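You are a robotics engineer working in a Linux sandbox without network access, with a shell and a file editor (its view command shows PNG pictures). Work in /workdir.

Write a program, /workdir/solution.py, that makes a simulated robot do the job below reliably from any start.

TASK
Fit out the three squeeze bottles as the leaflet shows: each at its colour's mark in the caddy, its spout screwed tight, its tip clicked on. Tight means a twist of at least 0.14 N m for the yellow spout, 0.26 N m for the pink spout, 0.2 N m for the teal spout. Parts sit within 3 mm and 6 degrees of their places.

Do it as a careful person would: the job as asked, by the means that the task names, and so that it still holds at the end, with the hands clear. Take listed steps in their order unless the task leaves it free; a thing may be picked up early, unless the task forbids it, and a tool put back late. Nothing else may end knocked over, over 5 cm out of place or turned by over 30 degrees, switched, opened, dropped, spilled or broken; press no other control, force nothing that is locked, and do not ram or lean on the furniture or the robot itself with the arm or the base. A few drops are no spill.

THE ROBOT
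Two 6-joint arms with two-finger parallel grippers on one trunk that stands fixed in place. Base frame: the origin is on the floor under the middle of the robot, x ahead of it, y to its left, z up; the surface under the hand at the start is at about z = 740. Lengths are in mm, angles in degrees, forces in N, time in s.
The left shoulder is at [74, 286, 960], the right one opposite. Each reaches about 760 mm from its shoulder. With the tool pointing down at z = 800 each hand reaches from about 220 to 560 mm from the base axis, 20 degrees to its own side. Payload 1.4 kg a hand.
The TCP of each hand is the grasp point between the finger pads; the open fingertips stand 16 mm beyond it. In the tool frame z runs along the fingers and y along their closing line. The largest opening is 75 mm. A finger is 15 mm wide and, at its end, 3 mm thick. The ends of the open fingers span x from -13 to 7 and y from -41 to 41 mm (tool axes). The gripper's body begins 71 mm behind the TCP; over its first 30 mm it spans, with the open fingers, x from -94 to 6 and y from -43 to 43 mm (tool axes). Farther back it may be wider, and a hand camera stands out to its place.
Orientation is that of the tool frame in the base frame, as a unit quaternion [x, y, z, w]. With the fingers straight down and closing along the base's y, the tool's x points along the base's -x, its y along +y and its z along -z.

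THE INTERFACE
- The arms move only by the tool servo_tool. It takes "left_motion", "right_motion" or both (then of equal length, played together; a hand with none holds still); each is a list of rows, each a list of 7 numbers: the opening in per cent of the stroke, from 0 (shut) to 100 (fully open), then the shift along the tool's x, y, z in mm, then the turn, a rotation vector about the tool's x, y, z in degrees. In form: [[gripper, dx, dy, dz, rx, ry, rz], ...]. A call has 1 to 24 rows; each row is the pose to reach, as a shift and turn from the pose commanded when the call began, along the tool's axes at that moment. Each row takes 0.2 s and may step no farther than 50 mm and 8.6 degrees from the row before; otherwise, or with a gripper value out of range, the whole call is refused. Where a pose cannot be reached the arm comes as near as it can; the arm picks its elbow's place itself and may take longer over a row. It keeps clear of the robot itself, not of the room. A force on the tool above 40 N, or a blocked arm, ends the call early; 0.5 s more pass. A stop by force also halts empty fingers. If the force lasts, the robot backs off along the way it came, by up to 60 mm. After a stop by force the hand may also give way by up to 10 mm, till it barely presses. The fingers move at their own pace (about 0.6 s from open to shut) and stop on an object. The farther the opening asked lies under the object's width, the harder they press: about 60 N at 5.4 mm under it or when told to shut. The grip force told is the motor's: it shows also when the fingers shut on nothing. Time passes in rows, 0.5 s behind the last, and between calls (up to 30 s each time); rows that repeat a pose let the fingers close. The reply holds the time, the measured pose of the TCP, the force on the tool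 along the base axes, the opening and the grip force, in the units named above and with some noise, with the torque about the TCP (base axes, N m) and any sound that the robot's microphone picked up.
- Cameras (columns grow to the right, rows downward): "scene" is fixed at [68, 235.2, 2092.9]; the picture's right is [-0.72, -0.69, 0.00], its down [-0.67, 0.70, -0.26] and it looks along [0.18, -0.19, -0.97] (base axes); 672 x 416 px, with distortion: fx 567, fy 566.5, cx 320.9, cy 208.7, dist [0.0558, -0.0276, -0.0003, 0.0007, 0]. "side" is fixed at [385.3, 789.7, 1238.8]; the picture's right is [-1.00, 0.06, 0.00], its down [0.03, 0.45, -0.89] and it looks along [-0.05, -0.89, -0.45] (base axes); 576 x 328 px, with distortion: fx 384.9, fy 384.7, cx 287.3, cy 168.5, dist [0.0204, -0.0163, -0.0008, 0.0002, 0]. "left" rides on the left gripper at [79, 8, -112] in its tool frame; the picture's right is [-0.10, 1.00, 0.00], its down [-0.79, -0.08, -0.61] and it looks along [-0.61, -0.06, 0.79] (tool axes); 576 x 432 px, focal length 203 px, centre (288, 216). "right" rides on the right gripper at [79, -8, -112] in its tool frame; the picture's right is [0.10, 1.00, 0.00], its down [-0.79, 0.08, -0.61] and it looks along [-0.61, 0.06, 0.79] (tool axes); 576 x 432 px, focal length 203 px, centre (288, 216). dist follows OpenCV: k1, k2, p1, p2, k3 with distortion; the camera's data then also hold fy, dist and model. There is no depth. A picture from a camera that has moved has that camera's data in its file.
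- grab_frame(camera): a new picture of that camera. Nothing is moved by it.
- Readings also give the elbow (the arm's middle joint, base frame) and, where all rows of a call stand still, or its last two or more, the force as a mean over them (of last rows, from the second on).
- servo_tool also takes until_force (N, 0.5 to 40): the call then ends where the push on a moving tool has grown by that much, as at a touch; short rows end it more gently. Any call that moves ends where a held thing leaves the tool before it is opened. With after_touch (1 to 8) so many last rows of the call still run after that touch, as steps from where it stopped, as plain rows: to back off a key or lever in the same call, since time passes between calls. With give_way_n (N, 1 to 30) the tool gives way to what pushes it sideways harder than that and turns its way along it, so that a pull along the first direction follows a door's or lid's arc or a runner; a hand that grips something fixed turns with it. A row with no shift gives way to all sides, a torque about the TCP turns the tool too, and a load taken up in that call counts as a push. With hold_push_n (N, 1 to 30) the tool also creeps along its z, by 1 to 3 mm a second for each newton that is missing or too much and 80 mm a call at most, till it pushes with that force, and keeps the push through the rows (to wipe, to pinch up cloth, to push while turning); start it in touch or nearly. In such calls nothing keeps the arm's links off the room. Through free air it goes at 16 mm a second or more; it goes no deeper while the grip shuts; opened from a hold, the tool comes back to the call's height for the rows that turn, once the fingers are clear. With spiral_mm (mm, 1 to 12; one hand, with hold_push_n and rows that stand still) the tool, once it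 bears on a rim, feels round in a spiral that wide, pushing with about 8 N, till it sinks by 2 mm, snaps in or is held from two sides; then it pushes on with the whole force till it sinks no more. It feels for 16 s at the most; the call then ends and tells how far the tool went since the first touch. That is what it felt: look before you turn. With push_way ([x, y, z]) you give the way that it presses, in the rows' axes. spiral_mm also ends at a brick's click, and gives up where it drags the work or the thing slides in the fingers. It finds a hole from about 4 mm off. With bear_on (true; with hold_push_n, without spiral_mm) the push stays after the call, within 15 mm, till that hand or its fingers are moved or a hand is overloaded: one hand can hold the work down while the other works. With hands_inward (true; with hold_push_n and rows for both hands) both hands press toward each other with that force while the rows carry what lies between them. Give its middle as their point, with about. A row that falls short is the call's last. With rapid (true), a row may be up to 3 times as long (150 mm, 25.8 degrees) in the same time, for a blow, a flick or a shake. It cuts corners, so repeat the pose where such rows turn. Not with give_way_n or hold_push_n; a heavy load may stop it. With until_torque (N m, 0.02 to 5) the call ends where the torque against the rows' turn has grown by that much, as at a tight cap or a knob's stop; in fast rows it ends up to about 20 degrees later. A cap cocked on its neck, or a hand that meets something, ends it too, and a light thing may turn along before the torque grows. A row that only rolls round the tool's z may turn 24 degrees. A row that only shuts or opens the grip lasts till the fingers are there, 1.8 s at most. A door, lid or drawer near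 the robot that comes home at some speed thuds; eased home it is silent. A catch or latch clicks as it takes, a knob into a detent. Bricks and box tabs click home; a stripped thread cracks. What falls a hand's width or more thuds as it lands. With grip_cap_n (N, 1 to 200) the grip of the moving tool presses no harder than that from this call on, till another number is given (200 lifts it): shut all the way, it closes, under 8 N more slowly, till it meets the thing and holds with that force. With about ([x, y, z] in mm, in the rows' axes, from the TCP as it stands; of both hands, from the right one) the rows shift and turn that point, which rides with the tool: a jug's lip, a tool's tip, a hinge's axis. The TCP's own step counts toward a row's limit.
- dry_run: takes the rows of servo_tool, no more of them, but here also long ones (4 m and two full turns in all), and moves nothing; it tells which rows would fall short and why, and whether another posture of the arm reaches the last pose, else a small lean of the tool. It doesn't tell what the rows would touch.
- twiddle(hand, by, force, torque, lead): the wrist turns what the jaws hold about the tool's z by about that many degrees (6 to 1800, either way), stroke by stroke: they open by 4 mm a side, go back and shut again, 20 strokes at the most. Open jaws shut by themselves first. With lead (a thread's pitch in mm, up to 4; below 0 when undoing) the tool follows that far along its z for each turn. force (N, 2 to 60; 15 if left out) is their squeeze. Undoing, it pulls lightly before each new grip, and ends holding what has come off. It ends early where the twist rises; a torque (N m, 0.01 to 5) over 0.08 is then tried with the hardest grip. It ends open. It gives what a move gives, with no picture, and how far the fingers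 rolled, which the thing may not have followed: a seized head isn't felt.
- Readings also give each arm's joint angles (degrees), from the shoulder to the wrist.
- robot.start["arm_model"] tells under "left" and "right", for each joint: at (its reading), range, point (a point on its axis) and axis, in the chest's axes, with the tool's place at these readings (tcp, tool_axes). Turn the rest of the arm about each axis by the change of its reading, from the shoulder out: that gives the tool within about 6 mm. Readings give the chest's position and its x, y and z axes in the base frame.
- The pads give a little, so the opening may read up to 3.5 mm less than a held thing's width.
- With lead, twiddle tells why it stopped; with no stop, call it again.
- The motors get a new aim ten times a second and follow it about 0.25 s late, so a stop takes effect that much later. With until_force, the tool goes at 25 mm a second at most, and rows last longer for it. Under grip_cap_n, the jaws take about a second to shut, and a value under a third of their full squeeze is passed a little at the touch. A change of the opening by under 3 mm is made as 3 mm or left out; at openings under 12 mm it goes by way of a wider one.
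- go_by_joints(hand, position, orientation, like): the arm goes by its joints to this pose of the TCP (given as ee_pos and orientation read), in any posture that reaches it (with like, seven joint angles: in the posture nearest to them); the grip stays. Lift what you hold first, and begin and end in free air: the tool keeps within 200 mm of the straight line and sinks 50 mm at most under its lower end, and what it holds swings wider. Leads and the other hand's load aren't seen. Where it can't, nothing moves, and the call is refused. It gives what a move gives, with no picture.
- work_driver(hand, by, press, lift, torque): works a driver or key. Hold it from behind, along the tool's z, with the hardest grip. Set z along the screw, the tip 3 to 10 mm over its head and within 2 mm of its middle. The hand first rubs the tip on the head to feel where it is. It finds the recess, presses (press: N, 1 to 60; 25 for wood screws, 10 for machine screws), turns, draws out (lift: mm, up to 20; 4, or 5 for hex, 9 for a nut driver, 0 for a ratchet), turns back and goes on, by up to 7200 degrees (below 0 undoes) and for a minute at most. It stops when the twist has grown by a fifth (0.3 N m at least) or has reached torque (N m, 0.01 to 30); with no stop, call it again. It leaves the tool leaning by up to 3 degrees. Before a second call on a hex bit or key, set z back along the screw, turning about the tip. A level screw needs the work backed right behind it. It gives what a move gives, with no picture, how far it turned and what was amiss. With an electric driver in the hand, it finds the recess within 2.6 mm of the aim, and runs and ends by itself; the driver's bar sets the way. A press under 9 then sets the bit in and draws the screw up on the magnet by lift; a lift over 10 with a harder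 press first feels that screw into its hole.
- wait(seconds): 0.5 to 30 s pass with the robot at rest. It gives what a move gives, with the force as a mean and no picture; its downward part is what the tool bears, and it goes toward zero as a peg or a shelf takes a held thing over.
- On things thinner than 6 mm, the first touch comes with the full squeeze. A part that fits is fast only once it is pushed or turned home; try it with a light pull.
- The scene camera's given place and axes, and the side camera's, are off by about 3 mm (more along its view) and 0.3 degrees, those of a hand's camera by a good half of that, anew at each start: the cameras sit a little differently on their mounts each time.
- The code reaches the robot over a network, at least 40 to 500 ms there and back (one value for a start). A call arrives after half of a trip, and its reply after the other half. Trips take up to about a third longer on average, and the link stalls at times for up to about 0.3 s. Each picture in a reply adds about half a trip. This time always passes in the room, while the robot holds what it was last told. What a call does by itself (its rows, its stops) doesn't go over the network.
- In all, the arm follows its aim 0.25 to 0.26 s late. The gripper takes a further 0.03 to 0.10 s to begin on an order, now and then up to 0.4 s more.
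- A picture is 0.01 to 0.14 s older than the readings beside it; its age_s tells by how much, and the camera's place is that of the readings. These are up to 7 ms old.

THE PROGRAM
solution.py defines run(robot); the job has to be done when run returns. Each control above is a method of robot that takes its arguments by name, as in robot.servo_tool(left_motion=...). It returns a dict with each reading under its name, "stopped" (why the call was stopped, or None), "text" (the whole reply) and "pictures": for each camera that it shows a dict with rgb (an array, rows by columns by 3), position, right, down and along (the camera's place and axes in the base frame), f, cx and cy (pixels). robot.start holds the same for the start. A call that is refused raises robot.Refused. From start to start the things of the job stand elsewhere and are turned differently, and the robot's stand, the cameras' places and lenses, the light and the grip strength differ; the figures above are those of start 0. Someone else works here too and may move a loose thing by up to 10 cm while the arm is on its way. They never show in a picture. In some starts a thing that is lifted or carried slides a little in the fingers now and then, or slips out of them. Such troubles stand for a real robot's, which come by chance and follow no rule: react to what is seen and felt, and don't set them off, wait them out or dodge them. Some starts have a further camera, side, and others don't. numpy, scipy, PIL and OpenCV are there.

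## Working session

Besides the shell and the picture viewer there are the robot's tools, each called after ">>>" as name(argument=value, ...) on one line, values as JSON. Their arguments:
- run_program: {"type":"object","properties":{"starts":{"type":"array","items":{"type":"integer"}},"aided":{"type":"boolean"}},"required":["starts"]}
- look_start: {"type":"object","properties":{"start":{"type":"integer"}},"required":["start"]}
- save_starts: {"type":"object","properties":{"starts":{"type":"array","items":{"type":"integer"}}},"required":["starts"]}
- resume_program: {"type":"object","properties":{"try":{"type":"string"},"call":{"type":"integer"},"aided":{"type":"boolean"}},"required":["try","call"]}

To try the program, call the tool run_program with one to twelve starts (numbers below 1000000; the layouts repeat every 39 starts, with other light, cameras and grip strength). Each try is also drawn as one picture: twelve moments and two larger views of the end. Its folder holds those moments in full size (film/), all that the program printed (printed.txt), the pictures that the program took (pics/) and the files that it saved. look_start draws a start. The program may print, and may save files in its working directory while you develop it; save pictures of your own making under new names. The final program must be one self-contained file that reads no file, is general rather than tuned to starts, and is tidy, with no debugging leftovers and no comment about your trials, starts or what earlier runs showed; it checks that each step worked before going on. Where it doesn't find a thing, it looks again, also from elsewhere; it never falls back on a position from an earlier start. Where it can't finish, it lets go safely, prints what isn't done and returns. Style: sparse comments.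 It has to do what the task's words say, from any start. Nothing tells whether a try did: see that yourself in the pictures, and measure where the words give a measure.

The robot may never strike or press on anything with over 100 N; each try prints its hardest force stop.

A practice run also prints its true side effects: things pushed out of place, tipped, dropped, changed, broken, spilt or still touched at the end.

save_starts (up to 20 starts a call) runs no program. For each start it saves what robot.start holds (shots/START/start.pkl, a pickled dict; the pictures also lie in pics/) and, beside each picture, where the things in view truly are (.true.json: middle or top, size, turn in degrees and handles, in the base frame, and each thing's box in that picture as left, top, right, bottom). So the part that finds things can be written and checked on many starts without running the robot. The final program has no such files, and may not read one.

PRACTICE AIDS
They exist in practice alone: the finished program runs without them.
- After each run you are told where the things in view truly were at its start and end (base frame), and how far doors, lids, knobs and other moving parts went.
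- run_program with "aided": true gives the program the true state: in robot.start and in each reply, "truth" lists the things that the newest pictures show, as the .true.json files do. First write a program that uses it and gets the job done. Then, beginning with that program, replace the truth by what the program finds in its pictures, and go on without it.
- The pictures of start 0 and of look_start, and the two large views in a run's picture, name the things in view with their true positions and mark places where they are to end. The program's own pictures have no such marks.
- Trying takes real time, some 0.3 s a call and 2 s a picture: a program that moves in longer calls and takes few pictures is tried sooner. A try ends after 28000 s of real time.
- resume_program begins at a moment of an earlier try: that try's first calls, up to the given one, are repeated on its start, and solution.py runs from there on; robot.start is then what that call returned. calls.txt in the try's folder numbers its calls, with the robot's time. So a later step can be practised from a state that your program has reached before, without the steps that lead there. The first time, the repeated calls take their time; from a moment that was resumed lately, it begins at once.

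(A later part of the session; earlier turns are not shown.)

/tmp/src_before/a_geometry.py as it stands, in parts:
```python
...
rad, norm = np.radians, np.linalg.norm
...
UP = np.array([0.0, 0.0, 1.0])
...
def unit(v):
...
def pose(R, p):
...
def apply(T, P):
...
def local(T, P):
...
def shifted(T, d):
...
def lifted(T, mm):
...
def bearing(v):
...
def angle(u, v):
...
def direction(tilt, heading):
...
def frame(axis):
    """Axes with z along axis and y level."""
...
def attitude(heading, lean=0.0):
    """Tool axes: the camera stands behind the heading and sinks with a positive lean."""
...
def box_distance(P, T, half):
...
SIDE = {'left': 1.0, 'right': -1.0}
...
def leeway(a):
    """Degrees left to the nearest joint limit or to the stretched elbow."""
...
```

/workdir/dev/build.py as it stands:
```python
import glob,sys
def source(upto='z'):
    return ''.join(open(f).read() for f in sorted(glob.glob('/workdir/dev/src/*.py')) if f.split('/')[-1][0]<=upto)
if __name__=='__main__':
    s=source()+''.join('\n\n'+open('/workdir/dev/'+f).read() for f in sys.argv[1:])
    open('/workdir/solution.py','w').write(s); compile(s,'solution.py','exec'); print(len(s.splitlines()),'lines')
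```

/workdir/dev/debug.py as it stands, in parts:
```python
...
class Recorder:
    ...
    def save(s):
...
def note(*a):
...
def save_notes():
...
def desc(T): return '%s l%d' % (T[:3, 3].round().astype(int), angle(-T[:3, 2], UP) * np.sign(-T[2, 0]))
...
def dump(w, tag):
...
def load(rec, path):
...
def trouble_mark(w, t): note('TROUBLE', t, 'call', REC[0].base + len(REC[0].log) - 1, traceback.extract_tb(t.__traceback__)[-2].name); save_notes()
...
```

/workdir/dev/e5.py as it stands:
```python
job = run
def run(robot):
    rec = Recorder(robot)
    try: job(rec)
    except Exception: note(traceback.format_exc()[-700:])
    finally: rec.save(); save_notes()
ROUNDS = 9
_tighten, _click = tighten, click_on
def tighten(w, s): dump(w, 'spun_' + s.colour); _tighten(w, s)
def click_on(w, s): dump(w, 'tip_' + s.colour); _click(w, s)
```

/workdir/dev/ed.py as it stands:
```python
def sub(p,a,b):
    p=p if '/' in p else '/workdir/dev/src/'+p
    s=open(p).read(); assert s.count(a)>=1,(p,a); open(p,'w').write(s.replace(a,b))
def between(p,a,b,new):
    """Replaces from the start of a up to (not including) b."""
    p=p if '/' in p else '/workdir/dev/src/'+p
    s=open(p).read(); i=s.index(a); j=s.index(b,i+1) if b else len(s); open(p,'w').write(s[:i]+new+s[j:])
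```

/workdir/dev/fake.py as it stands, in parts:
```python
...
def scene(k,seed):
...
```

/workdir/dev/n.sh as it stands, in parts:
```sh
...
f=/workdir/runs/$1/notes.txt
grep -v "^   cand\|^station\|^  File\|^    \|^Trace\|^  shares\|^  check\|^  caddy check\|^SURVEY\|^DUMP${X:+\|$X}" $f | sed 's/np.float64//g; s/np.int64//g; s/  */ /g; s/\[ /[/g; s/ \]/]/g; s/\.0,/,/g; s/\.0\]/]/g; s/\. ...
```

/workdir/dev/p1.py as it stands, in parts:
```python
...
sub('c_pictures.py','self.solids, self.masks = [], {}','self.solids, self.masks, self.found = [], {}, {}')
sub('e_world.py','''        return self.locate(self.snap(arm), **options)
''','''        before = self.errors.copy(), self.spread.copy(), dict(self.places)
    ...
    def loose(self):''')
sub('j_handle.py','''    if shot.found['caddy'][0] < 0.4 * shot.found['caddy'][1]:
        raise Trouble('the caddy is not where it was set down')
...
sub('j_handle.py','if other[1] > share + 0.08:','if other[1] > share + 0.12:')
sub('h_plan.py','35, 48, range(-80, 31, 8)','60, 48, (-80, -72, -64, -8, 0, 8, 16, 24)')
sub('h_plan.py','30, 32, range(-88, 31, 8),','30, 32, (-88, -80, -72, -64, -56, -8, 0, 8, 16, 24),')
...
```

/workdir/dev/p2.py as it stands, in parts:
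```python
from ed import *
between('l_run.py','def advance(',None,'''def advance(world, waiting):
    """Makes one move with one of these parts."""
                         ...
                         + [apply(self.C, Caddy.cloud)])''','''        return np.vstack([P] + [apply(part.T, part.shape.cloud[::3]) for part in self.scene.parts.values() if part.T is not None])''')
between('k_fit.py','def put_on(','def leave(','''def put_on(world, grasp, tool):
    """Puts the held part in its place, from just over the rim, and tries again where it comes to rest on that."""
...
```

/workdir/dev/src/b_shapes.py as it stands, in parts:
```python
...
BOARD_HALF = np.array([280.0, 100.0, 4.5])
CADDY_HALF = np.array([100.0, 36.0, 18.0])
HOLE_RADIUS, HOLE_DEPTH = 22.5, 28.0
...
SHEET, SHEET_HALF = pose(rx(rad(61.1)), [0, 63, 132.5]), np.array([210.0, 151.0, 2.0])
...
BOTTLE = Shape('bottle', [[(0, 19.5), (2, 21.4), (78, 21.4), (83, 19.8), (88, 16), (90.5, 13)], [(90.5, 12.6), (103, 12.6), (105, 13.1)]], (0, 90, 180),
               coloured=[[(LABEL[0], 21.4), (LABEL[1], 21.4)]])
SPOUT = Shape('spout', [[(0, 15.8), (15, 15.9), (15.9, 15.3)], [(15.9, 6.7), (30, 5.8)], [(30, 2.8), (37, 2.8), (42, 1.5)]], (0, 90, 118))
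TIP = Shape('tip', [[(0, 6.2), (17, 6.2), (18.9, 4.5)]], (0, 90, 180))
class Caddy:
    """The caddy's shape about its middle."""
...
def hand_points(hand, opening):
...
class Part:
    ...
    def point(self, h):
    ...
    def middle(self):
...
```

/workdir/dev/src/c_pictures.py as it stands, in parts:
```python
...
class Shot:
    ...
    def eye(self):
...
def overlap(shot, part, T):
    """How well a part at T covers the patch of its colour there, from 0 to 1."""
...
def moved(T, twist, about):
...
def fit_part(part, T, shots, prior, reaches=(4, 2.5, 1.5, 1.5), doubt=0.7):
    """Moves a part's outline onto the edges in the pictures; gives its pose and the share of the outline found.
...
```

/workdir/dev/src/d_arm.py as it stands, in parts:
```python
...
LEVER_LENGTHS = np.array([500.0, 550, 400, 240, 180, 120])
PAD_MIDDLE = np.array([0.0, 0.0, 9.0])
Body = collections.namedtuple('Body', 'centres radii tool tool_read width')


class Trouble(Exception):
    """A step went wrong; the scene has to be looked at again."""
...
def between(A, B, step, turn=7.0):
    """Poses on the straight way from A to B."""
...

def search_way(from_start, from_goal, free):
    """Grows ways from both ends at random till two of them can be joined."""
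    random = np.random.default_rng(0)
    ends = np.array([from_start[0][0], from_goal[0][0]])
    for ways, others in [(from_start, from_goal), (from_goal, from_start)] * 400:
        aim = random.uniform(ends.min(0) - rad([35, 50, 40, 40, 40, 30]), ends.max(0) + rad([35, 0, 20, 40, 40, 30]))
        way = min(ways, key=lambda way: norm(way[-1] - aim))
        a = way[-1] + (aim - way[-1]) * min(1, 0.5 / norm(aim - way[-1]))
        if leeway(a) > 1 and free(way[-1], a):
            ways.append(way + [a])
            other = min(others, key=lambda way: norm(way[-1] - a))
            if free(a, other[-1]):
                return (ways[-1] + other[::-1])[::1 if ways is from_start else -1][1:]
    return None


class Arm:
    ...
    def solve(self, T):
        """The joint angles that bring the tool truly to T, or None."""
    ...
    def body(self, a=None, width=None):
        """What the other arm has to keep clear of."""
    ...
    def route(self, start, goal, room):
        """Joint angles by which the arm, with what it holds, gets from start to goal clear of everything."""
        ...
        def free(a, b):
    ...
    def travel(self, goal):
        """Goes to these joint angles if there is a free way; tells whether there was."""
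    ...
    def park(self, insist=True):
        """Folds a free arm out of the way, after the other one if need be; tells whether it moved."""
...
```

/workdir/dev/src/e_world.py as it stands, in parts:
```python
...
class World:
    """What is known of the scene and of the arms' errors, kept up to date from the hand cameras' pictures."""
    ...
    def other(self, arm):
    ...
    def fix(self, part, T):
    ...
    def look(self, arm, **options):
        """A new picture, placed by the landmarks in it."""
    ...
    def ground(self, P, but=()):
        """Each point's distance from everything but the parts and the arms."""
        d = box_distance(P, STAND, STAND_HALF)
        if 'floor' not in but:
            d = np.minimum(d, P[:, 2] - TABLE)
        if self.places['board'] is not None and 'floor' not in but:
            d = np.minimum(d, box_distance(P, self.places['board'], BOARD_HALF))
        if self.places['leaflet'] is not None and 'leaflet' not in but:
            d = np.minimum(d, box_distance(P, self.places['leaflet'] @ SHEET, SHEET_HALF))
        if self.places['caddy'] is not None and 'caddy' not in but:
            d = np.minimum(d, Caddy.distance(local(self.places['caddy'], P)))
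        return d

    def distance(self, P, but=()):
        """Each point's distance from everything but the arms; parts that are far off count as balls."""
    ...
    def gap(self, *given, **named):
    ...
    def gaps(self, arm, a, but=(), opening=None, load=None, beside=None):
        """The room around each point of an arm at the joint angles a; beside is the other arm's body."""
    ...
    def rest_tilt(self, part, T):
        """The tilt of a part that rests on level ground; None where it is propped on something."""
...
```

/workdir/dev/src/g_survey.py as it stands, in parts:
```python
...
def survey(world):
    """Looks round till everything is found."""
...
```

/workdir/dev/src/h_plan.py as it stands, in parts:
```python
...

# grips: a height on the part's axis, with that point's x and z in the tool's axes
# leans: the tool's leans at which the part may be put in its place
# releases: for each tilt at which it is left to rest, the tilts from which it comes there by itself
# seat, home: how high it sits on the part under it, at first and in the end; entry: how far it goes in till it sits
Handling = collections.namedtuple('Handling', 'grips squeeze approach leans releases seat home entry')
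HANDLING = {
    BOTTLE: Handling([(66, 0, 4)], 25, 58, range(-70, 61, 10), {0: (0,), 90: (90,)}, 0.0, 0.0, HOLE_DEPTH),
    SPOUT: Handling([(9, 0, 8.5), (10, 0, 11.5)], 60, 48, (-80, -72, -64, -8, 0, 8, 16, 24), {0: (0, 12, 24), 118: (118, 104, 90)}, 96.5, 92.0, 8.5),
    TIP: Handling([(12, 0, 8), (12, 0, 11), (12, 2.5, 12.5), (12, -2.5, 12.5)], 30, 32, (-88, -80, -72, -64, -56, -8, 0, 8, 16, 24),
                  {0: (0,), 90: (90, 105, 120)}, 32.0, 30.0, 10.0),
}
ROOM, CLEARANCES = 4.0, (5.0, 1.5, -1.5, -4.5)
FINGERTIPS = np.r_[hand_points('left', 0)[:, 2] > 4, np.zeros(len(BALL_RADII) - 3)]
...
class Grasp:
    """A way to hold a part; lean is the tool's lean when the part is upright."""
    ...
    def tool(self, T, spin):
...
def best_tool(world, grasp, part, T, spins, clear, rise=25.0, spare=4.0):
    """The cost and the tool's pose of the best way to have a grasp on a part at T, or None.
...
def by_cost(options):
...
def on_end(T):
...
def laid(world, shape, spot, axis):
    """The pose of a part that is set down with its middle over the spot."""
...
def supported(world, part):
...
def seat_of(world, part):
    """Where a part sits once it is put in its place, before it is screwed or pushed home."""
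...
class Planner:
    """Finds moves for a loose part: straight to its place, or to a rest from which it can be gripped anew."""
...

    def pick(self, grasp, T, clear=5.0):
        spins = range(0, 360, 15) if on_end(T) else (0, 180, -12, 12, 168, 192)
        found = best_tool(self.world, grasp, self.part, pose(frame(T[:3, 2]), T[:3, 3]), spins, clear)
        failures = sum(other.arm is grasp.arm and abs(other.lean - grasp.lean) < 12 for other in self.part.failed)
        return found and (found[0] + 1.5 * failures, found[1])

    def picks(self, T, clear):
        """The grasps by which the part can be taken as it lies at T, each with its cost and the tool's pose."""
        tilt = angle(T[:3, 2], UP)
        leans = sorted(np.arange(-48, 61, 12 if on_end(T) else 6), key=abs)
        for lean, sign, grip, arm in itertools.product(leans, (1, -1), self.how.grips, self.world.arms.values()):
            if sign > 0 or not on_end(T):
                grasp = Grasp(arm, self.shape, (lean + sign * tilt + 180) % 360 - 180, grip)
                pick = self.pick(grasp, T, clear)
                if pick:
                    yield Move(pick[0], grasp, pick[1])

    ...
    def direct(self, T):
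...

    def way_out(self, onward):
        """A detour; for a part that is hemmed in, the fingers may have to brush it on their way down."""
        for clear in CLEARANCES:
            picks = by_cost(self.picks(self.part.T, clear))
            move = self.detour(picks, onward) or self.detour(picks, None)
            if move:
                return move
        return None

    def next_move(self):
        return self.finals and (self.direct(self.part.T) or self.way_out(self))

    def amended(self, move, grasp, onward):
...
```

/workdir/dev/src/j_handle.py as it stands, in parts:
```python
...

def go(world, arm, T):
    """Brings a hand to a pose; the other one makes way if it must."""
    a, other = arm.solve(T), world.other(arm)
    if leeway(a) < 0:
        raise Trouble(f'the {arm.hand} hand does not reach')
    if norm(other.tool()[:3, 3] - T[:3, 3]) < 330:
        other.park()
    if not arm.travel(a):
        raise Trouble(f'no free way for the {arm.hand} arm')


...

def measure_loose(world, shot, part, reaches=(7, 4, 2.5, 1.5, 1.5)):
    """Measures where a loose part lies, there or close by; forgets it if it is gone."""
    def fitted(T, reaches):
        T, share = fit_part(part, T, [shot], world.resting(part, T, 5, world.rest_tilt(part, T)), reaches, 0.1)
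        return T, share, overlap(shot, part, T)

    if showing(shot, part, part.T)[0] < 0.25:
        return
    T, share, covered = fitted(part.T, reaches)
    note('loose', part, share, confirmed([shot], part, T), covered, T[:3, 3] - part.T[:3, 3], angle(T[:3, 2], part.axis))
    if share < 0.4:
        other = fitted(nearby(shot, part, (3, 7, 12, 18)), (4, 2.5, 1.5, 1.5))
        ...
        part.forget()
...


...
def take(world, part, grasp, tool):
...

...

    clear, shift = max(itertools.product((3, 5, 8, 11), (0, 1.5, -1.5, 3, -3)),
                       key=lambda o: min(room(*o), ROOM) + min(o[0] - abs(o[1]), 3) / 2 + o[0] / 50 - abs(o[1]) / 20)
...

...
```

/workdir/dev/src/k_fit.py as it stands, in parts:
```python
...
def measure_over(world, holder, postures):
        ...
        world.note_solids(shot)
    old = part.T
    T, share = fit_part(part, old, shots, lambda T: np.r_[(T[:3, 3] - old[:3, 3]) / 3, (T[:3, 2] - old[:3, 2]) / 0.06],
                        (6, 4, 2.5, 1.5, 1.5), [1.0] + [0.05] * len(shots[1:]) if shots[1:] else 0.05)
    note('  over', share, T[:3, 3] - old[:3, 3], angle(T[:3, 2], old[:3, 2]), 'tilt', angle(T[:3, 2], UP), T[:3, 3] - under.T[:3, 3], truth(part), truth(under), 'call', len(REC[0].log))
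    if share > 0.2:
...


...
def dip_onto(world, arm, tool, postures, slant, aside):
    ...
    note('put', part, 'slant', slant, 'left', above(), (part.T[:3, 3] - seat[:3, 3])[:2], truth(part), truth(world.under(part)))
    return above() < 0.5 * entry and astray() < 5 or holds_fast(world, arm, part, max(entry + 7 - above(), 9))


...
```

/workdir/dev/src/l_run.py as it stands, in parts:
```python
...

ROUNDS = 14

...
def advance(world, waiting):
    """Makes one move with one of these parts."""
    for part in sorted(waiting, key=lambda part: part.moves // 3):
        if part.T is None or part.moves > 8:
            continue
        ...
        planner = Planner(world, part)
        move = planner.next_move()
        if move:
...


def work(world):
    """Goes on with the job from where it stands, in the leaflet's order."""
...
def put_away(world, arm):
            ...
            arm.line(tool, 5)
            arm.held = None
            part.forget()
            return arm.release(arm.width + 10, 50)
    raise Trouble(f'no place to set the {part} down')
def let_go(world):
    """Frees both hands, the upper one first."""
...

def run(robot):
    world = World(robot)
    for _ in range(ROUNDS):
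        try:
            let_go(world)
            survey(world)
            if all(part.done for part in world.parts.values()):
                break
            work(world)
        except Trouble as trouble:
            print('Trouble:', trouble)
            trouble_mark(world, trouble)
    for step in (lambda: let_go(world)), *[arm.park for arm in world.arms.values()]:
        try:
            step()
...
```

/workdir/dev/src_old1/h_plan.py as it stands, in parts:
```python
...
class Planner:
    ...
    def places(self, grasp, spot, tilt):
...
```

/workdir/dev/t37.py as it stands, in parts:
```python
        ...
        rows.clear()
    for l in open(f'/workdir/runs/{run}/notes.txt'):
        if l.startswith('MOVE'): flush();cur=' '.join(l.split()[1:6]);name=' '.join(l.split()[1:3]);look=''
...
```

```bash
cd /workdir; grep -h "^put .* spout\|^put .* tip" runs/02[6789]_*/notes.txt | python -c "
import sys,re,numpy as np
R=[]
for l in sys.stdin:
    m=re.match(r'put \w+ (\w+) slant \S+ left (\S+) \[(.*?)\] true \[(.*?)\] y\S+ t(\d+) true \[(.*?)\]',l)
    if not m: continue
    a=np.array(m[4].split(','),float);b=np.array(m[6].split(','),float)
    R.append((m[1],float(m[2]),np.hypot(*map(float,m[3].split())),a[2]-b[2]-(65.5 if m[1]=='spout' else 20.5),np.hypot(*(a-b)[:2]),int(m[5])))
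for k in ('spout','tip'):
    Q=sorted(r[1:] for r in R if r[0]==k);print(k,len(Q))
    print(' '.join('%.1f/%.0f:%.0f/%.0f'%q[:4] for q in Q if q[0]>2 or q[2]>3))
"
```

```text
spout 165
2.1/2:-0/1 2.2/1:-0/1 2.2/2:-0/1 2.2/2:-0/1 2.3/2:-0/1 2.3/2:10/9 2.3/2:-0/3 2.3/1:-0/1 2.4/2:-0/3 2.5/1:2/0 2.5/1:-0/1 2.6/1:-0/1 2.8/4:0/3 2.8/8:-0/3 2.9/3:-0/1 3.0/1:-0/1 3.3/1:2/3 3.4/3:-0/2 3.6/2:2/1 3.8/6:-0/2 4.3/1:2/1 4.5/4:-0/3 4.7/3:2/1 4.8/1:4/1 4.8/3:0/2 4.9/2:2/2 4.9/3:2/1 5.0/2:2/2 5.0/2:2/3 5.1/2:2/2 5.1/2:2/1 5.2/2:2/1 5.3/3:2/3 6.2/3:4/1 6.9/1:8/6 8.1/8:8/6 8.4/8:8/6 8.5/4:8/6 8.9/2:8/1 9.1/3:8/4 9.5/1:8/3 9.6/4:8/2 9.7/3:8/3 9.9/5:8/2 10.0/2:8/1 10.0/3:8/4 10.1/3:8/3 10.2/3:8/3 10.2/1:8/1 10.5/4:8/4 10.5/3:8/3 10.6/4:8/4 10.6/5:8/3 10.7/3:8/1 10.8/2:8/3 10.8/3:8/2 10.9/5:10/5 11.1/2:8/1 11.1/3:8/2 11.1/3:8/4 11.4/4:8/4 11.6/4:8/1 12.0/5:8/5 12.6/6:10/4 12.7/4:10/3 13.8/1:10/1 19.3/7:10/4
tip 127
0.9/2:8/1 2.1/2:0/1 2.2/1:0/0 2.2/2:2/0 2.4/1:2/1 2.4/1:2/1 2.5/1:0/1 2.6/1:2/2 2.9/1:2/0 3.1/1:2/1 3.2/1:4/0 3.2/1:2/0 3.5/3:-0/8 3.7/3:0/0 4.3/1:4/1 8.9/7:10/4 9.5/1:8/1 10.1/3:10/2 10.1/3:10/4 10.5/2:10/1 10.7/1:10/1 10.8/3:10/1 10.8/3:10/2 10.8/1:10/2 11.2/2:10/1 11.5/4:10/4 11.7/1:10/1 11.7/3:10/3 11.9/1:10/1 12.0/3:10/2 12.1/1:12/1 12.1/6:10/5 12.5/6:10/3 13.2/2:10/3 13.3/3:10/4
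```

```bash
cd /workdir/dev; cat > scn.py <<'E'
"""a planning world from a moment of a run"""
import fake
from fake import *
def at(run,i):
    L=pickle.load(open(f'/workdir/runs/{run}/log.pkl','rb'))
    w,rng=scene(int(run.split('start')[1])%39,1);w.rows=w.pics=0
    while isinstance(L[i][2],str) or '_state' not in L[i][2]: i-=1
    st=L[i][2]['_state'];w.errors[:]=st['errors'];w.places=dict(st['places']);w.marks_read=True;w.reply=dict(w.reply)
    for p in w.parts.values():
        p.T=st['parts'].get(str(p));p.ends_known=True
    for p in w.parts.values():
        if p.T is not None and supported(w,p) and norm((p.T-seat_of(w,p))[:3,3])<8: w.fix(p,p.T)
    for h,a in w.arms.items(): a.a=a.solve(st['tools'][h])
    return w
E
cat > t61.py <<'E'
from scn import *
w=at('029_start56',664);arm=w.arms['left'];o=w.other(arm)
goal=rad([-56.4,31.8,19,-48.3,-1,-30.8]);arm.opening=arm.w=30;o.a=rad([-40,0,0,-10,0,0])
T=arm.tool(goal);print(desc(T),bearing(-T[:3,0]))
for mm in (0,10,20,40,60,90,120,150,200):
    a=arm.solve(lifted(T,mm));g=w.gaps(arm,a,opening=30,beside=o.body());k=g.argmin();P=hand_points('left',30)
    print(mm,round(leeway(a)),g.min().round(1),P[k] if k<len(P) else k-len(P), apply(lifted(T,mm),P[k]) if k<len(P) else '')
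for room in 18,7,3: print(room,arm.route(arm.joints,goal,room) is not None)
E
python t61.py
```

```text
[251  41 792] l0 -84.96915811625301
0 46 10.8 0 
10 44 8.7 0 
20 42 6.8 0 
40 38 3.7 0 
60 34 1.6 0 
90 28 -0.1 0 
120 22 -0.6 0 
150 15 -0.5 0 
200 4 -0.3 0 
18 False
7 True
3 True
```

```bash
cd /workdir/dev; cat > t61.py <<'E'
from scn import *
import fake
w=at('029_start56',664)
cases=[('left',[-56.4,31.8,19,-48.3,-1,-30.8],30),('right',[62.9,37.6,7.4,-51.9,6.1,34.8],30),('right',[63.7,42,0,-42,1.9,30.5],60)]
old=fake.search_way
def new(from_start, from_goal, free):
    ends = np.array([from_start[0][0], from_goal[0][0]])
    for ways, others in [(from_start, from_goal), (from_goal, from_start)] * 400:
        if RANDOM.random() < 0.5:
            way = ways[RANDOM.integers(len(ways))]
            a = way[-1] + RANDOM.normal(0, RANDOM.uniform(0.03, 0.2), 6) - [0, 0.05, 0, 0, 0, 0]
        else:
            aim = RANDOM.uniform(ends.min(0) - rad([35, 50, 40, 40, 40, 30]), ends.max(0) + rad([35, 0, 20, 40, 40, 30]))
            way = min(ways, key=lambda way: norm(way[-1] - aim))
            a = way[-1] + (aim - way[-1]) * min(1, 0.5 / norm(aim - way[-1]))
        if leeway(a) > 1 and free(way[-1], a):
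            ways.append(way + [a])
            other = min(others, key=lambda way: norm(way[-1] - a))
            if free(a, other[-1]):
                return (ways[-1] + other[::-1])[::1 if ways is from_start else -1][1:]
    return None
RANDOM=np.random.default_rng(0)
for h,g,op in cases:
    arm=w.arms[h];o=w.other(arm);arm.opening=arm.w=op
    for a in w.arms.values(): a.a=rad([40*SIDE[a.hand],0,0,-10,0,0])
    for name,f in (('old',old),('new',new)):
        fake.search_way=f;rng=np.random.default_rng(1);t0=time.time()
        res=[arm.route(arm.joints,rad(np.array(g)+rng.normal(0,.3,6)),7) for _ in range(8)]
        print(h,name,[r and len(r) for r in res],round(time.time()-t0,1))
E
python t61.py
```

```text
left old [9, 9, 9, 9, 5, 9, 9, 9] 1.8
left new [10, 6, 7, 7, 5, 5, 7, 5] 1.5
right old [5, 5, 5, 5, 6, 5, 5, 5] 1.1
right new [6, 8, 7, 10, 8, 9, 13, 6] 4.2
right old [10, None, None, None, None, 10, None, None] 25.0
right new [13, 17, 8, 10, 11, 8, 15, 16] 16.0
```

```bash
cd /workdir/dev; sed -i 's/-30.8\],30)/-30.8],60)/; s/34.8\],30)/34.8],60)/' t61.py; cat >> t61.py <<'E'
    a=rad(np.array(g));gg=w.gaps(arm,a,opening=op,beside=o.body());k=gg.argmin();P=hand_points(h,op);print('  goal gap',gg.min(),P[k] if k<len(P) else k-len(P))
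E
python t61.py; grep -n "gripper_width" /dev/null; python - <<'E'
import pickle
L=pickle.load(open('/workdir/runs/029_start56/log.pkl','rb'))
for i in (611,635,663,688): 
    while 'left_gripper_width' not in L[i][2]: i-=1
    print(i,L[i][2]['left_gripper_width'],L[i][2]['right_gripper_width'])
E
```

```text
left old [9, 9, 9, 9, 9, 9, 9, 9] 1.7
left new [9, 7, 5, 8, 7, 6, 6, 8] 2.5
  goal gap 10.807182027294601 0
right old [None, 9, None, None, None, None, None, 14] 28.6
right new [15, 13, 17, 10, 12, 11, None, None] 29.1
  goal gap 6.144705518169772 0
right old [10, None, None, None, None, 10, None, None] 24.5
right new [12, None, 9, 13, 12, 9, 10, 12] 20.6
  goal gap 9.562977742595876 0
610 21.8 74.9
634 21.8 59.7
663 21.8 59.7
687 21.8 59.7
```

```bash
cd /workdir/dev; cat > p3.py <<'E'
from ed import *
sub('e_world.py',"d = np.minimum(d, box_distance(P, self.places['board'], BOARD_HALF))","d = np.minimum(d, box_distance(P + 50 * UP, self.places['board'], BOARD_HALF + 50 * UP))")
between('d_arm.py','def search_way','        if leeway(a) > 1 and free(way[-1], a):','''def search_way(from_start, from_goal, free):
    """Grows ways from both ends at random till two of them can be joined."""
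    ends = np.array([from_start[0][0], from_goal[0][0]])
    for ways, others in [(from_start, from_goal), (from_goal, from_start)] * 600:
        if RANDOM.random() < 0.5:
            way = ways[RANDOM.integers(len(ways))]
            a = way[-1] + RANDOM.normal([0, -0.05, 0, 0, 0, 0], RANDOM.uniform(0.03, 0.2))
        else:
            aim = RANDOM.uniform(ends.min(0) - rad([35, 50, 40, 40, 40, 30]), ends.max(0) + rad([35, 0, 20, 40, 40, 30]))
            way = min(ways, key=lambda way: norm(way[-1] - aim))
            a = way[-1] + (aim - way[-1]) * min(1, 0.5 / norm(aim - way[-1]))
''')
sub('d_arm.py',"PAD_MIDDLE = np.array([0.0, 0.0, 9.0])\n","PAD_MIDDLE = np.array([0.0, 0.0, 9.0])\nRANDOM = np.random.default_rng(0)\n")
E
python p3.py; cat > t62.py <<'E'
from scn import *
import glob
runs=[d.split('/')[-1] for d in sorted(glob.glob('/workdir/runs/02[89]_*'))]
seed=int(sys.argv[1]);rng=np.random.default_rng(seed);out=[]
for run in runs[seed%2::2]:
    L=pickle.load(open(f'/workdir/runs/{run}/log.pkl','rb'))
    mv=[l.split() for l in open(f'/workdir/runs/{run}/notes.txt') if l.startswith('MOVE')]
    for m in [mv[i] for i in rng.choice(len(mv),min(len(mv),6),replace=False)]:
        s=' '.join(m);call=int(m[m.index('call')+1]);w=at(run,call);p=w.parts[m[1],globals()[m[2].upper()]]
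        import re;A,B=[np.array(x.split(),float)[:2] for x in re.findall(r'\[([^\]]*)\] l-?\d',s)[-2:]]
        for k in range(8):
            for _ in range(100):
                spot=A+(B-A)*rng.random()+rng.normal(0,45,2);T=laid(w,p.shape,spot,direction({BOTTLE:90,TIP:90,SPOUT:rng.choice([0,118,118])}[p.shape],rng.uniform(0,360)))
                if w.distance(apply(T,p.shape.cloud),(p,)).min()>-.5 and spot[0]>w.places['board'][0,3]-175: break
            p.T=T;p.on_caddy=None
            ok=any(Planner(w,p).picks(T,CLEARANCES[-1]));out.append((run,call,str(p),T,ok))
pickle.dump(out,open(f'out/drops{seed}.pkl','wb'))
for k in ('bottle','spout','tip'):
    R=[o for o in out if k in o[2]];print(k,len(R),sum(not o[4] for o in R))
E
(timeout 550 python t62.py 0 > /tmp/a.txt 2>&1 & timeout 550 python t62.py 1 > /tmp/b.txt 2>&1; wait; cat /tmp/a.txt /tmp/b.txt)
```

```text
bottle 184 9
spout 168 2
tip 208 25
bottle 144 2
spout 168 7
tip 264 16
```

```bash
cd /workdir/dev; cat > t63.py <<'E'
from scn import *
D=[o for s in (0,1) for o in pickle.load(open(f'out/drops{s}.pkl','rb')) if not o[4]]
def world_of(o):
    w=at(o[0],o[1]);c,s=o[2].split();p=w.parts[c,globals()[s.upper()]];p.T=o[3];p.on_caddy=None;return w,p
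if __name__=='__main__':
  for o in D:
    w,p=world_of(o);P=apply(p.T,p.shape.cloud)
    near=min(((q.shape.distance(local(q.T,P)).min(),str(q)) for q in w.parts.values() if q is not p and q.T is not None))
    print(o[0][4:],o[2],p.middle.round(),'hd',round(bearing(p.axis)),'caddy %.0f'%Caddy.distance(local(w.places['caddy'],P)).min(),'leaf %.0f'%box_distance(P,w.places['leaflet']@SHEET,SHEET_HALF).min(),'board %.0f'%box_distance(P,w.places['board'],BOARD_HALF).min(),'near %.0f %s'%near, 'inhole' if box_distance(P,w.places['caddy'],CADDY_HALF).min()<-1 else '')
E
python t63.py
```

```text
start0 yellow bottle [317.  60. 770.] hd -32 caddy 3 leaf 213 board -0 near 43 pink tip 
start0 pink tip [200.  13. 746.] hd -92 caddy 153 leaf 359 board 55 near 94 teal tip 
start10 teal tip [380. 200. 755.] hd 118 caddy 130 leaf 194 board -0 near 23 yellow bottle 
start10 teal tip [434. 223. 755.] hd -148 caddy 136 leaf 153 board 0 near 9 pink bottle 
start10 pink bottle [399. 207. 770.] hd -151 caddy 116 leaf 145 board -0 near 8 yellow bottle 
start10 pink bottle [383. 213. 770.] hd -167 caddy 125 leaf 154 board -0 near 1 teal bottle 
start10 pink bottle [391. 231. 770.] hd -116 caddy 120 leaf 186 board -0 near 2 teal bottle 
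start10 pink spout [231. -55. 751.] hd -143 caddy 42 leaf 331 board 15 near 63 yellow bottle 
start34 yellow tip [388.  41. 746.] hd 64 caddy 6 leaf 317 board 14 near 27 yellow bottle 
start34 teal tip [501. -99. 755.] hd -11 caddy 5 leaf 186 board -0 near 23 teal bottle 
start34 yellow bottle [492.  34. 770.] hd -28 caddy 1 leaf 169 board -0 near 16 pink bottle 
start5 pink tip [378.  86. 755.] hd 35 caddy 4 leaf 195 board -0 near 28 teal bottle 
start8 pink tip [316. -38. 755.] hd 126 caddy 7 leaf 274 board 0 near 28 yellow bottle 
start8 pink tip [258.  11. 746.] hd 174 caddy 45 leaf 329 board 39 near 23 teal tip 
start8 pink tip [345. -55. 755.] hd 28 caddy 5 leaf 246 board 0 near 25 yellow bottle 
start8 teal tip [347. -53. 755.] hd -27 caddy 7 leaf 244 board 0 near 24 yellow bottle 
start53 pink bottle [446. 144. 770.] hd 7 caddy 1 leaf 91 board -0 near 37 yellow bottle 
start56 pink spout [351.  28. 760.] hd 169 caddy 2 leaf 214 board 0 near 23 teal bottle 
start56 teal tip [278.  98. 755.] hd -47 caddy -0 leaf 294 board -0 near 27 teal bottle 
start56 teal tip [236.  55. 746.] hd 159 caddy 47 leaf 339 board 23 near 67 teal bottle 
start56 teal tip [277.  81. 755.] hd 176 caddy 2 leaf 296 board -0 near 23 teal bottle 
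start61 pink tip [236.  74. 746.] hd -51 caddy 51 leaf 297 board 12 near 81 yellow tip 
start61 pink tip [244. 107. 746.] hd -39 caddy 70 leaf 280 board 4 near 94 teal bottle 
start61 yellow tip [201.   9. 746.] hd 90 caddy 85 leaf 349 board 50 near 114 teal bottle 
start61 yellow tip [204.  15. 746.] hd -169 caddy 77 leaf 341 board 42 near 106 teal bottle 
start61 pink tip [197.  55. 746.] hd 101 caddy 83 leaf 341 board 53 near 68 yellow tip 
start61 pink tip [233.  28. 746.] hd -154 caddy 45 leaf 310 board 13 near 37 yellow tip 
start61 pink tip [267.  99. 755.] hd 148 caddy 51 leaf 258 board -0 near 69 teal bottle 
start61 yellow tip [192. -52. 746.] hd -150 caddy 119 leaf 370 board 53 near 138 teal bottle 
start61 yellow tip [234.  -4. 746.] hd 2 caddy 58 leaf 317 board 14 near 81 teal bottle 
start61 yellow tip [199. -75. 746.] hd -102 caddy 125 leaf 370 board 49 near 144 teal bottle 
start65 teal bottle [455.  31. 770.] hd 179 caddy 3 leaf 110 board -0 near 10 pink tip 
start65 pink bottle [468. 131. 770.] hd 31 caddy 79 leaf 134 board -0 near 10 yellow bottle 
start65 yellow tip [436. -95. 755.] hd -57 caddy 0 leaf 209 board -0 near 16 pink bottle 
start67 teal bottle [457. -29. 770.] hd -27 caddy 42 leaf 27 board 0 near 1 yellow bottle 
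start67 teal tip [ 368. -344.  755.] hd -154 caddy 134 leaf 204 board 0 near 4 teal spout 
start11 teal tip [ 440. -126.  755.] hd 155 caddy 3 leaf 98 board 0 near 29 teal bottle 
start24 yellow tip [297.  16. 746.] hd 0 caddy 13 leaf 328 board 6 near 33 yellow bottle 
start24 yellow tip [332.  98. 755.] hd -16 caddy 9 leaf 276 board -0 near 26 yellow bottle 
start6 pink tip [191.  33. 746.] hd 158 caddy 109 leaf 373 board 59 near 74 yellow tip 
start6 teal spout [281. -10. 770.] hd 0 caddy -0 leaf 287 board -0 near 22 teal bottle 
start9 yellow tip [335.   7. 746.] hd -89 caddy 5 leaf 289 board 9 near 25 teal bottle 
start55 teal spout [324.  21. 760.] hd 68 caddy 4 leaf 292 board -0 near 25 teal bottle 
start55 teal spout [325. -13. 760.] hd -54 caddy -0 leaf 290 board -0 near 13 teal tip 
start55 pink tip [341. -28. 755.] hd -180 caddy 8 leaf 277 board -0 near 8 teal tip 
start55 pink tip [329. -17. 755.] hd 4 caddy 5 leaf 289 board -0 near 11 teal tip 
start55 yellow spout [469. -87. 760.] hd -3 caddy 2 leaf 139 board 0 near 18 yellow bottle 
start57 teal spout [ 558. -156.  760.] hd -65 caddy 0 leaf 66 board 0 near 19 teal bottle 
start57 yellow tip [ 405. -114.  755.] hd 21 caddy 0 leaf 222 board -0 near 24 pink bottle 
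start59 yellow tip [328.  41. 755.] hd -122 caddy 1 leaf 235 board -0 near 22 yellow bottle 
start59 yellow tip [258.  32. 746.] hd 161 caddy 57 leaf 304 board 55 near 79 yellow bottle 
start59 pink tip [310.  -9. 746.] hd -25 caddy -0 leaf 253 board 4 near 29 yellow bottle 
start62 yellow spout [470.  10. 760.] hd 165 caddy 4 leaf 94 board 0 near 22 yellow bottle 
start66 pink spout [385.  90. 760.] hd 17 caddy 2 leaf 107 board -0 near 24 pink bottle 
start66 yellow tip [231.  47. 746.] hd -3 caddy 35 leaf 270 board 22 near 66 teal bottle 
start66 yellow tip [205. -37. 746.] hd -154 caddy 68 leaf 297 board 47 near 86 teal bottle 
start66 yellow tip [195.  -4. 746.] hd -163 caddy 64 leaf 306 board 57 near 89 teal bottle 
start68 teal tip [550.  49. 746.] hd 154 caddy 15 leaf 73 board 17 near 46 teal bottle 
start68 yellow tip [426.  -3. 755.] hd -100 caddy 4 leaf 199 board 0 near 64 teal tip 
start68 yellow bottle [415.  97. 770.] hd -160 caddy -0 leaf 168 board -0 near 10 pink tip 
start68 yellow bottle [382.  98. 770.] hd -132 caddy 8 leaf 209 board -0 near 1 pink tip 
```

```bash
cd /workdir/dev; cat > t64.py <<'E'
from t63 import *
import fake
w=at('029_start67',330);p=w.parts['yellow',BOTTLE];D=[('029_start67',330,'yellow bottle',p.T,False)]+D
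extra={BOTTLE:[(45,0,4),(25,0,4),(66,0,14),(45,0,14),(25,0,14),(97,0,8)],SPOUT:[(22,0,10),(7,0,14.5),(7,-4,13),(7,4,13)],TIP:[(7,0,12.5),(7,4,12.5),(16,0,12.5),(3,0,12.5)]}
def tries(w,p,grips,spins,leans,skew=0,clear=-4.5):
    T=p.T;tilt=angle(T[:3,2],UP)
    for lean,sign,grip,arm in itertools.product(leans,(1,-1),grips,w.arms.values()):
        g=Grasp(arm,p.shape,(lean+sign*tilt+180)%360-180,grip)
        W=moved(pose(frame(T[:3,2]),T[:3,3]),np.r_[0,0,0,0,0,rad(skew)],p.point(grip[0]))
        if best_tool(w,g,p,W,spins,clear): return True
    return False
S=(0,180,-12,12,168,192);LL=np.arange(-48,61,6)
for o in D[int(sys.argv[1])::2]:
    w,p=world_of(o);G=HANDLING[p.shape].grips
    r=[''.join(str(int(tries(w,p,[g],S,LL))) for g in extra[p.shape]),int(tries(w,p,G,(-24,24,156,204,-36,36,144,216),LL))]
    r+=[int(any(tries(w,p,G,S,LL[::2],s*k,1.5) for s in (1,-1))) for k in (15,30,90)]
    print(o[0][4:],o[2],p.middle.round(),*r,flush=True)
E
(timeout 570 python t64.py 0 > /tmp/a.txt 2>&1 & timeout 570 python t64.py 1 > /tmp/b.txt 2>&1; wait; cat /tmp/a.txt /tmp/b.txt | sort -k3,3 -k4,4)
```

```text
start0 yellow bottle [317.  60. 770.] 011111 0 0 0 1
start68 yellow bottle [382.  98. 770.] 111110 0 1 1 1
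start10 pink bottle [383. 213. 770.] 110110 0 0 0 0
start10 pink bottle [391. 231. 770.] 010011 0 0 0 0
start10 pink bottle [399. 207. 770.] 110111 0 0 0 1
start68 yellow bottle [415.  97. 770.] 001101 0 0 0 1
start53 pink bottle [446. 144. 770.] 010111 0 0 0 1
start65 teal bottle [455.  31. 770.] 111110 0 0 1 1
start67 teal bottle [457. -29. 770.] 111110 0 1 1 1
start65 pink bottle [468. 131. 770.] 111111 0 1 1 1
start34 yellow bottle [492.  34. 770.] 000010 0 0 0 1
start67 yellow bottle [504.   7. 762.] 001110 0 0 0 1
start57 teal spout [ 558. -156.  760.] 1000 0 0 1 0
start10 pink spout [231. -55. 751.] 0000 1 0 1 1
start6 teal spout [281. -10. 770.] 0000 0 0 0 0
start55 teal spout [324.  21. 760.] 1000 1 0 0 1
start55 teal spout [325. -13. 760.] 0111 0 0 1 1
start56 pink spout [351.  28. 760.] 0000 1 0 0 1
start66 pink spout [385.  90. 760.] 1000 0 0 0 1
start55 yellow spout [469. -87. 760.] 0000 1 0 0 1
start62 yellow spout [470.  10. 760.] 0001 1 0 1 1
start11 teal tip [ 440. -126.  755.] 0000 0 0 0 0
start57 yellow tip [ 405. -114.  755.] 0001 0 0 0 0
start67 teal tip [ 368. -344.  755.] 0010 1 0 0 1
start6 pink tip [191.  33. 746.] 0101 0 0 0 0
start61 yellow tip [192. -52. 746.] 0101 0 0 0 0
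start66 yellow tip [195.  -4. 746.] 0000 0 0 0 0
start61 pink tip [197.  55. 746.] 0000 1 0 0 0
start61 yellow tip [199. -75. 746.] 0000 1 0 0 1
start0 pink tip [200.  13. 746.] 0000 1 0 0 1
start61 yellow tip [201.   9. 746.] 0000 1 0 0 1
start61 yellow tip [204.  15. 746.] 1000 0 0 0 0
start66 yellow tip [205. -37. 746.] 0000 0 0 0 0
start66 yellow tip [231.  47. 746.] 0000 0 0 1 1
start61 pink tip [233.  28. 746.] 0000 0 1 0 1
start61 yellow tip [234.  -4. 746.] 0000 0 0 1 1
start56 teal tip [236.  55. 746.] 0000 0 0 1 1
start61 pink tip [236.  74. 746.] 0000 0 1 1 0
start61 pink tip [244. 107. 746.] 0001 0 0 0 0
start59 yellow tip [258.  32. 746.] 0000 0 0 1 1
start8 pink tip [258.  11. 746.] 0000 0 0 1 1
start61 pink tip [267.  99. 755.] 0000 1 0 1 1
start56 teal tip [277.  81. 755.] 0000 0 0 0 0
start56 teal tip [278.  98. 755.] 0000 0 0 0 0
start24 yellow tip [297.  16. 746.] 0000 0 1 0 0
start59 pink tip [310.  -9. 746.] 0000 0 0 0 0
start8 pink tip [316. -38. 755.] 1101 1 0 0 0
start59 yellow tip [328.  41. 755.] 0000 0 0 0 0
start55 pink tip [329. -17. 755.] 0101 0 0 1 0
start24 yellow tip [332.  98. 755.] 0000 1 0 0 1
start9 yellow tip [335.   7. 746.] 0000 0 0 0 0
start55 pink tip [341. -28. 755.] 0000 0 0 0 0
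start8 pink tip [345. -55. 755.] 1101 1 1 1 0
start8 teal tip [347. -53. 755.] 0000 0 0 0 1
start5 pink tip [378.  86. 755.] 0000 0 0 0 1
start10 teal tip [380. 200. 755.] 0000 1 0 0 0
start34 yellow tip [388.  41. 746.] 0000 0 0 0 1
start68 yellow tip [426.  -3. 755.] 0000 0 0 0 0
start10 teal tip [434. 223. 755.] 0000 1 0 0 1
start65 yellow tip [436. -95. 755.] 0000 0 0 0 0
start34 teal tip [501. -99. 755.] 0000 0 0 0 0
start68 teal tip [550.  49. 746.] 1101 1 0 0 0
```

```bash
cd /workdir/dev; cat > p3.py <<'E'
from ed import *
sub('h_plan.py',"# grips: a height on the part's axis, with that point's x and z in the tool's axes\n","# grips: a height on the part's axis, with that point's x and z in the tool's axes; odd_grips: for where those fail\n")
between('h_plan.py',"Handling = collections","ROOM, CLEARANCES",'''Handling = collections.namedtuple('Handling', 'grips odd_grips squeeze approach leans releases seat home entry')
HANDLING = {
    BOTTLE: Handling([(66, 0, 4)], [(45, 0, 4), (25, 0, 4), (66, 0, 12), (45, 0, 12), (25, 0, 12)], 25, 58,
                     range(-70, 61, 10), {0: (0,), 90: (90,)}, 0.0, 0.0, HOLE_DEPTH),
    SPOUT: Handling([(9, 0, 8.5), (10, 0, 11.5)], [(5, 0, 12.5), (13, 0, 12.5)], 60, 48,
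                    (-80, -72, -64, -8, 0, 8, 16, 24), {0: (0, 12, 24), 118: (118, 104, 90)}, 96.5, 92.0, 8.5),
    TIP: Handling([(12, 0, 8), (12, 0, 11), (12, 2.5, 12.5), (12, -2.5, 12.5)], [(3, 0, 12.5), (7, 0, 12.5), (16, 0, 12.5)], 30, 32,
                  (-88, -80, -72, -64, -56, -8, 0, 8, 16, 24), {0: (0,), 90: (90, 105, 120)}, 32.0, 30.0, 10.0),
}
''')
sub('h_plan.py','''    def pick(self, grasp, T, clear=5.0):
        spins = range(0, 360, 15) if on_end(T) else (0, 180, -12, 12, 168, 192)
''','''    def pick(self, grasp, T, clear=5.0, odd=False):
        rolls = range(-36, 37, 12) if odd else (0, -12, 12)
        spins = range(0, 360, 15) if on_end(T) else [roll + flip for roll in rolls for flip in (0, 180)]
''')
sub('h_plan.py','def picks(self, T, clear):','def picks(self, T, clear, odd=False):')
sub('h_plan.py','''        for lean, sign, grip, arm in itertools.product(leans, (1, -1), self.how.grips, self.world.arms.values()):
''','''        grips = self.how.grips + self.how.odd_grips * odd
        for lean, sign, grip, arm in itertools.product(leans, (1, -1), grips, self.world.arms.values()):
''')
sub('h_plan.py','pick = self.pick(grasp, T, clear)\n','pick = self.pick(grasp, T, clear, odd)\n')
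sub('h_plan.py','def way_out(self, onward):','def way_out(self, onward, odd=False):')
sub('h_plan.py','by_cost(self.picks(self.part.T, clear))','by_cost(self.picks(self.part.T, clear, odd))')
sub('h_plan.py','''    def next_move(self):
        return self.finals and (self.direct(self.part.T) or self.way_out(self))
''','''    def next_move(self, odd):
        return self.finals and (self.direct(self.part.T) or self.way_out(self, odd))
''')
sub('l_run.py','''    for part in sorted(waiting, key=lambda part: part.moves // 3):
''','''    for odd, part in itertools.product((False, True), sorted(waiting, key=lambda part: part.moves // 3)):
''')
sub('l_run.py','planner.next_move()','planner.next_move(odd)')

between('j_handle.py','def go(world','def measure_loose','''def try_to_go(world, arm, T):
    """Brings a hand to a pose, if there is a way; the other one makes way if it must."""
    a, other = arm.solve(T), world.other(arm)
    if leeway(a) < 0:
        return False
    if norm(other.tool()[:3, 3] - T[:3, 3]) < 330:
        other.park()
    return arm.travel(a)


def go(world, arm, T):
    if not try_to_go(world, arm, T):
        raise Trouble(f'no free way for the {arm.hand} arm')


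def view(world, part, point, headings, leans):
    """A picture of a point on a part from close by, looking along the first heading that is free; or None."""
    options, tries = [], 3
    for (rank, heading), lean, arm in itertools.product(enumerate(headings), leans, world.arms.values()):
        T = pose(attitude(heading, lean), point) @ pose(np.eye(3), [14, 0, -25 - part.shape.span])
        a = arm.solve(T)
        if not arm.engaged and leeway(a) > 4:
            options.append((rank / len(headings) * 2.5 + leans.index(lean) / 2 + norm(a - arm.joints) / 3, arm, T))
    for _, arm, T in sorted(options, key=lambda o: o[0]):
        sight = world.distance(np.linspace(point, apply(T, arm.camera[:3, 3]), 60), (part,))
        if tries and world.gap(arm, arm.solve(T), opening=60) > 9 and sight.min() > 1.5 and sight[6:].min() > 5:
            arm.opening, tries = 60.0, tries - 1
            if try_to_go(world, arm, T):
                return world.look(arm)
    return None


''')
sub('j_handle.py','''    def fitted(T, reaches):
        T, share = fit_part(part, T, [shot], world.resting(part, T, 5, world.rest_tilt(part, T)), reaches, 0.1)
        return T, share, overlap(shot, part, T)
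''','''    sight, middle = unit(part.middle - shot.eye), UP * part.shape.length / 2
    # A grazing view tells little of how far off a part lies.
    doubt = 0.1 * 50 ** np.interp(-sight[2], [0.25, 0.55], [0, 1])

    def fitted(start, reaches):
        resting = world.resting(part, start, 5, world.rest_tilt(part, start))
        T, share = fit_part(part, start, [shot], lambda T: np.r_[resting(T), (apply(T, middle) - apply(start, middle)) @ sight / doubt],
                            reaches, 0.1)
        return T, share, overlap(shot, part, T)
''')
sub('j_handle.py','''    clear, shift = max(itertools.product((3, 5, 8, 11)''','''    if angle(-tool[:3, 2], UP) > 38:
        shot = view(world, part, part.middle, bearing(tool[:3, 2]) + np.array([0, 30, -30, 60, -60, 90, -90]), (0, 12, 22))
        if shot:
            measure_loose(world, shot, part)
    clear, shift = max(itertools.product((3, 5, 8, 11)''')
sub('k_fit.py','''    old = part.T
    T, share = fit_part(part, old, shots, lambda T: np.r_[(T[:3, 3] - old[:3, 3]) / 3, (T[:3, 2] - old[:3, 2]) / 0.06],
                        (6, 4, 2.5, 1.5, 1.5), [1.0] + [0.05] * len(shots[1:]) if shots[1:] else 0.05)
''','''
    def fitted(start):
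        return fit_part(part, start, shots, lambda T: np.r_[(T[:3, 3] - start[:3, 3]) / 3, (T[:3, 2] - start[:3, 2]) / 0.06],
                        (6, 4, 2.5, 1.5, 1.5), [1.0] + [0.05] * len(shots[1:]) if shots[1:] else 0.05)

    T, share = fitted(part.T)
    old = part.T
    if share < 0.4 and shots[1:]:
        depths = [shifted(part.T, mm * unit(part.middle - shots[0].eye)) for mm in range(-21, 22, 3)]
        other = fitted(max(depths, key=lambda T: sum(overlap(shot, part, T) for shot in shots[1:])))
        note('  depth', share, other[1], other[0][:3, 3] - T[:3, 3])
        if other[1] > share + 0.05:
            T, share = other
''')
sub('k_fit.py','above() < 0.5 * entry and','above() < min(0.67 * entry, 14) and')
sub('l_run.py','ROUNDS = 14','ROUNDS = 24')
between('l_run.py','def run(robot)','    for step in','''def run(robot):
    world, troubles = World(robot), []
    while len(troubles) < ROUNDS and troubles[-5:] != troubles[-1:] * 5 or not troubles:
        try:
            let_go(world)
            survey(world)
            if all(part.done for part in world.parts.values()):
                break
            work(world)
        except Trouble as trouble:
            print('Trouble:', trouble)
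            troubles.append(str(trouble))
            trouble_mark(world, trouble)
''')
E
python p3.py; sed -n '/^def run/,$p' src/l_run.py
```

```text
def run(robot):
    world, troubles = World(robot), []
    while len(troubles) < ROUNDS and troubles[-5:] != troubles[-1:] * 5 or not troubles:
        try:
            let_go(world)
            survey(world)
            if all(part.done for part in world.parts.values()):
                break
            work(world)
        except Trouble as trouble:
            print('Trouble:', trouble)
            troubles.append(str(trouble))
            trouble_mark(world, trouble)
    for step in (lambda: let_go(world)), *[arm.park for arm in world.arms.values()]:
        try:
            step()
        except Trouble as trouble:
            print('Trouble:', trouble)
    undone = [str(part) for part in world.parts.values() if not part.done]
    print('Not done: ' + ', '.join(undone) if undone else 'All three bottles are fitted out.')
```

```bash
cd /workdir/dev; grep -l "Traceback\|Error" ../runs/02[6789]_*/notes.txt; cat > p3.py <<'E'
from ed import *
sub('l_run.py','''    while len(troubles) < ROUNDS and troubles[-5:] != troubles[-1:] * 5 or not troubles:
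''','''    for _ in range(ROUNDS):
''')
sub('l_run.py','''            trouble_mark(world, trouble)
''','''            trouble_mark(world, trouble)
            if troubles[-5:] == [str(trouble)] * 5:
                break
''')
sub('k_fit.py','''    arm.held = None
    world.fix(part, seat_of(world, part))
''','''    arm.held, part.done = None, part.shape is BOTTLE
    world.fix(part, seat_of(world, part))
''')
E
python p3.py; sed -i 's/^ROUNDS = 9/ROUNDS = 12/' e5.py; python build.py debug.py e5.py; cat > t65.py <<'E'
from t63 import *
w=at('029_start67',330);p=w.parts['yellow',BOTTLE];D=[('029_start67',330,'yellow bottle',p.T,False)]+D
for o in D[int(sys.argv[1])::2]:
    w,p=world_of(o);t0=time.time();pl=Planner(w,p);m=pl.next_move(True)
    print(p.shape.name,bool(m),round(time.time()-t0),m and (m.grasp.height,m.grasp.point[2]),flush=True)
E
(timeout 570 python t65.py 0 > /tmp/a.txt 2>&1 & timeout 570 python t65.py 1 > /tmp/b.txt 2>&1; wait; cat /tmp/a.txt /tmp/b.txt | sed 's/np.float64//' | sort | tr '\n' ';')
```

```text
2832 lines
bottle True 1 (25, (12.0));bottle True 1 (25, (12.0));bottle True 1 (25, (12.0));bottle True 1 (25, (4.0));bottle True 1 (25, (4.0));bottle True 1 (45, (12.0));bottle True 1 (66, (12.0));bottle True 2 (25, (4.0));bottle True 2 (25, (4.0));bottle True 2 (25, (4.0));bottle True 3 (25, (12.0));bottle True 3 (66, (12.0));spout False 2 None;spout False 3 None;spout True 2 (5, (12.5));spout True 2 (5, (12.5));spout True 3 (10, (11.5));spout True 3 (13, (12.5));spout True 3 (5, (12.5));spout True 3 (5, (12.5));spout True 4 (5, (12.5));tip False 0 [];tip False 5 None;tip False 5 None;tip False 5 None;tip False 5 None;tip False 5 None;tip False 5 None;tip False 5 None;tip False 5 None;tip False 5 None;tip False 6 None;tip False 6 None;tip False 6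 None;tip False 6 None;tip False 6 None;tip False 6 None;tip False 6 None;tip False 6 None;tip True 2 (3, (12.5));tip True 3 (3, (12.5));tip True 3 (3, (12.5));tip True 4 (12, (12.5));tip True 4 (3, (12.5));tip True 4 (3, (12.5));tip True 4 (7, (12.5));tip True 5 (12, (12.5));tip True 5 (12, (12.5));tip True 5 (16, (12.5));tip True 5 (3, (12.5));tip True 5 (3, (12.5));tip True 5 (3, (12.5));tip True 6 (16, (12.5));tip True 6 (16, (12.5));tip True 6 (16, (12.5));tip True 6 (3, (12.5));tip True 6 (3, (12.5));tip True 7 (3, (12.5));tip True 7 (3, (12.5));tip True 7 (3, (12.5));tip True 7 (7, (12.5));tip True 9 (16, (12.5));
```

```bash
cd /workdir/dev; cat > r1.py <<'E'
class Finished(BaseException): pass
def run(robot):
    global World, stage_mark
    rec = Recorder(robot); w = load(rec, '029_start67/bottle')
    for a in w.arms.values(): a.aim = None
    W = World; World = lambda robot: w
    def stage_mark(w, shape):
        if shape is SPOUT: raise Finished
    try: job(rec)
    except Finished: pass
    except Exception: note(traceback.format_exc()[-700:])
    finally: World = W; rec.save(); save_notes()
E
python build.py debug.py r1.py; sed -n 190,200p ../runs/029_start67/calls.txt | cut -c1-100
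```

```text
2834 lines
190 381.2 s servo_tool
191 381.4 s grab_frame
192 383.9 s servo_tool
193 384.2 s grab_frame
194 387.7 s servo_tool
195 387.9 s grab_frame
196 392.0 s servo_tool
197 392.2 s grab_frame
198 395.7 s grab_frame
199 396.1 s grab_frame
200 398.8 s servo_tool
```

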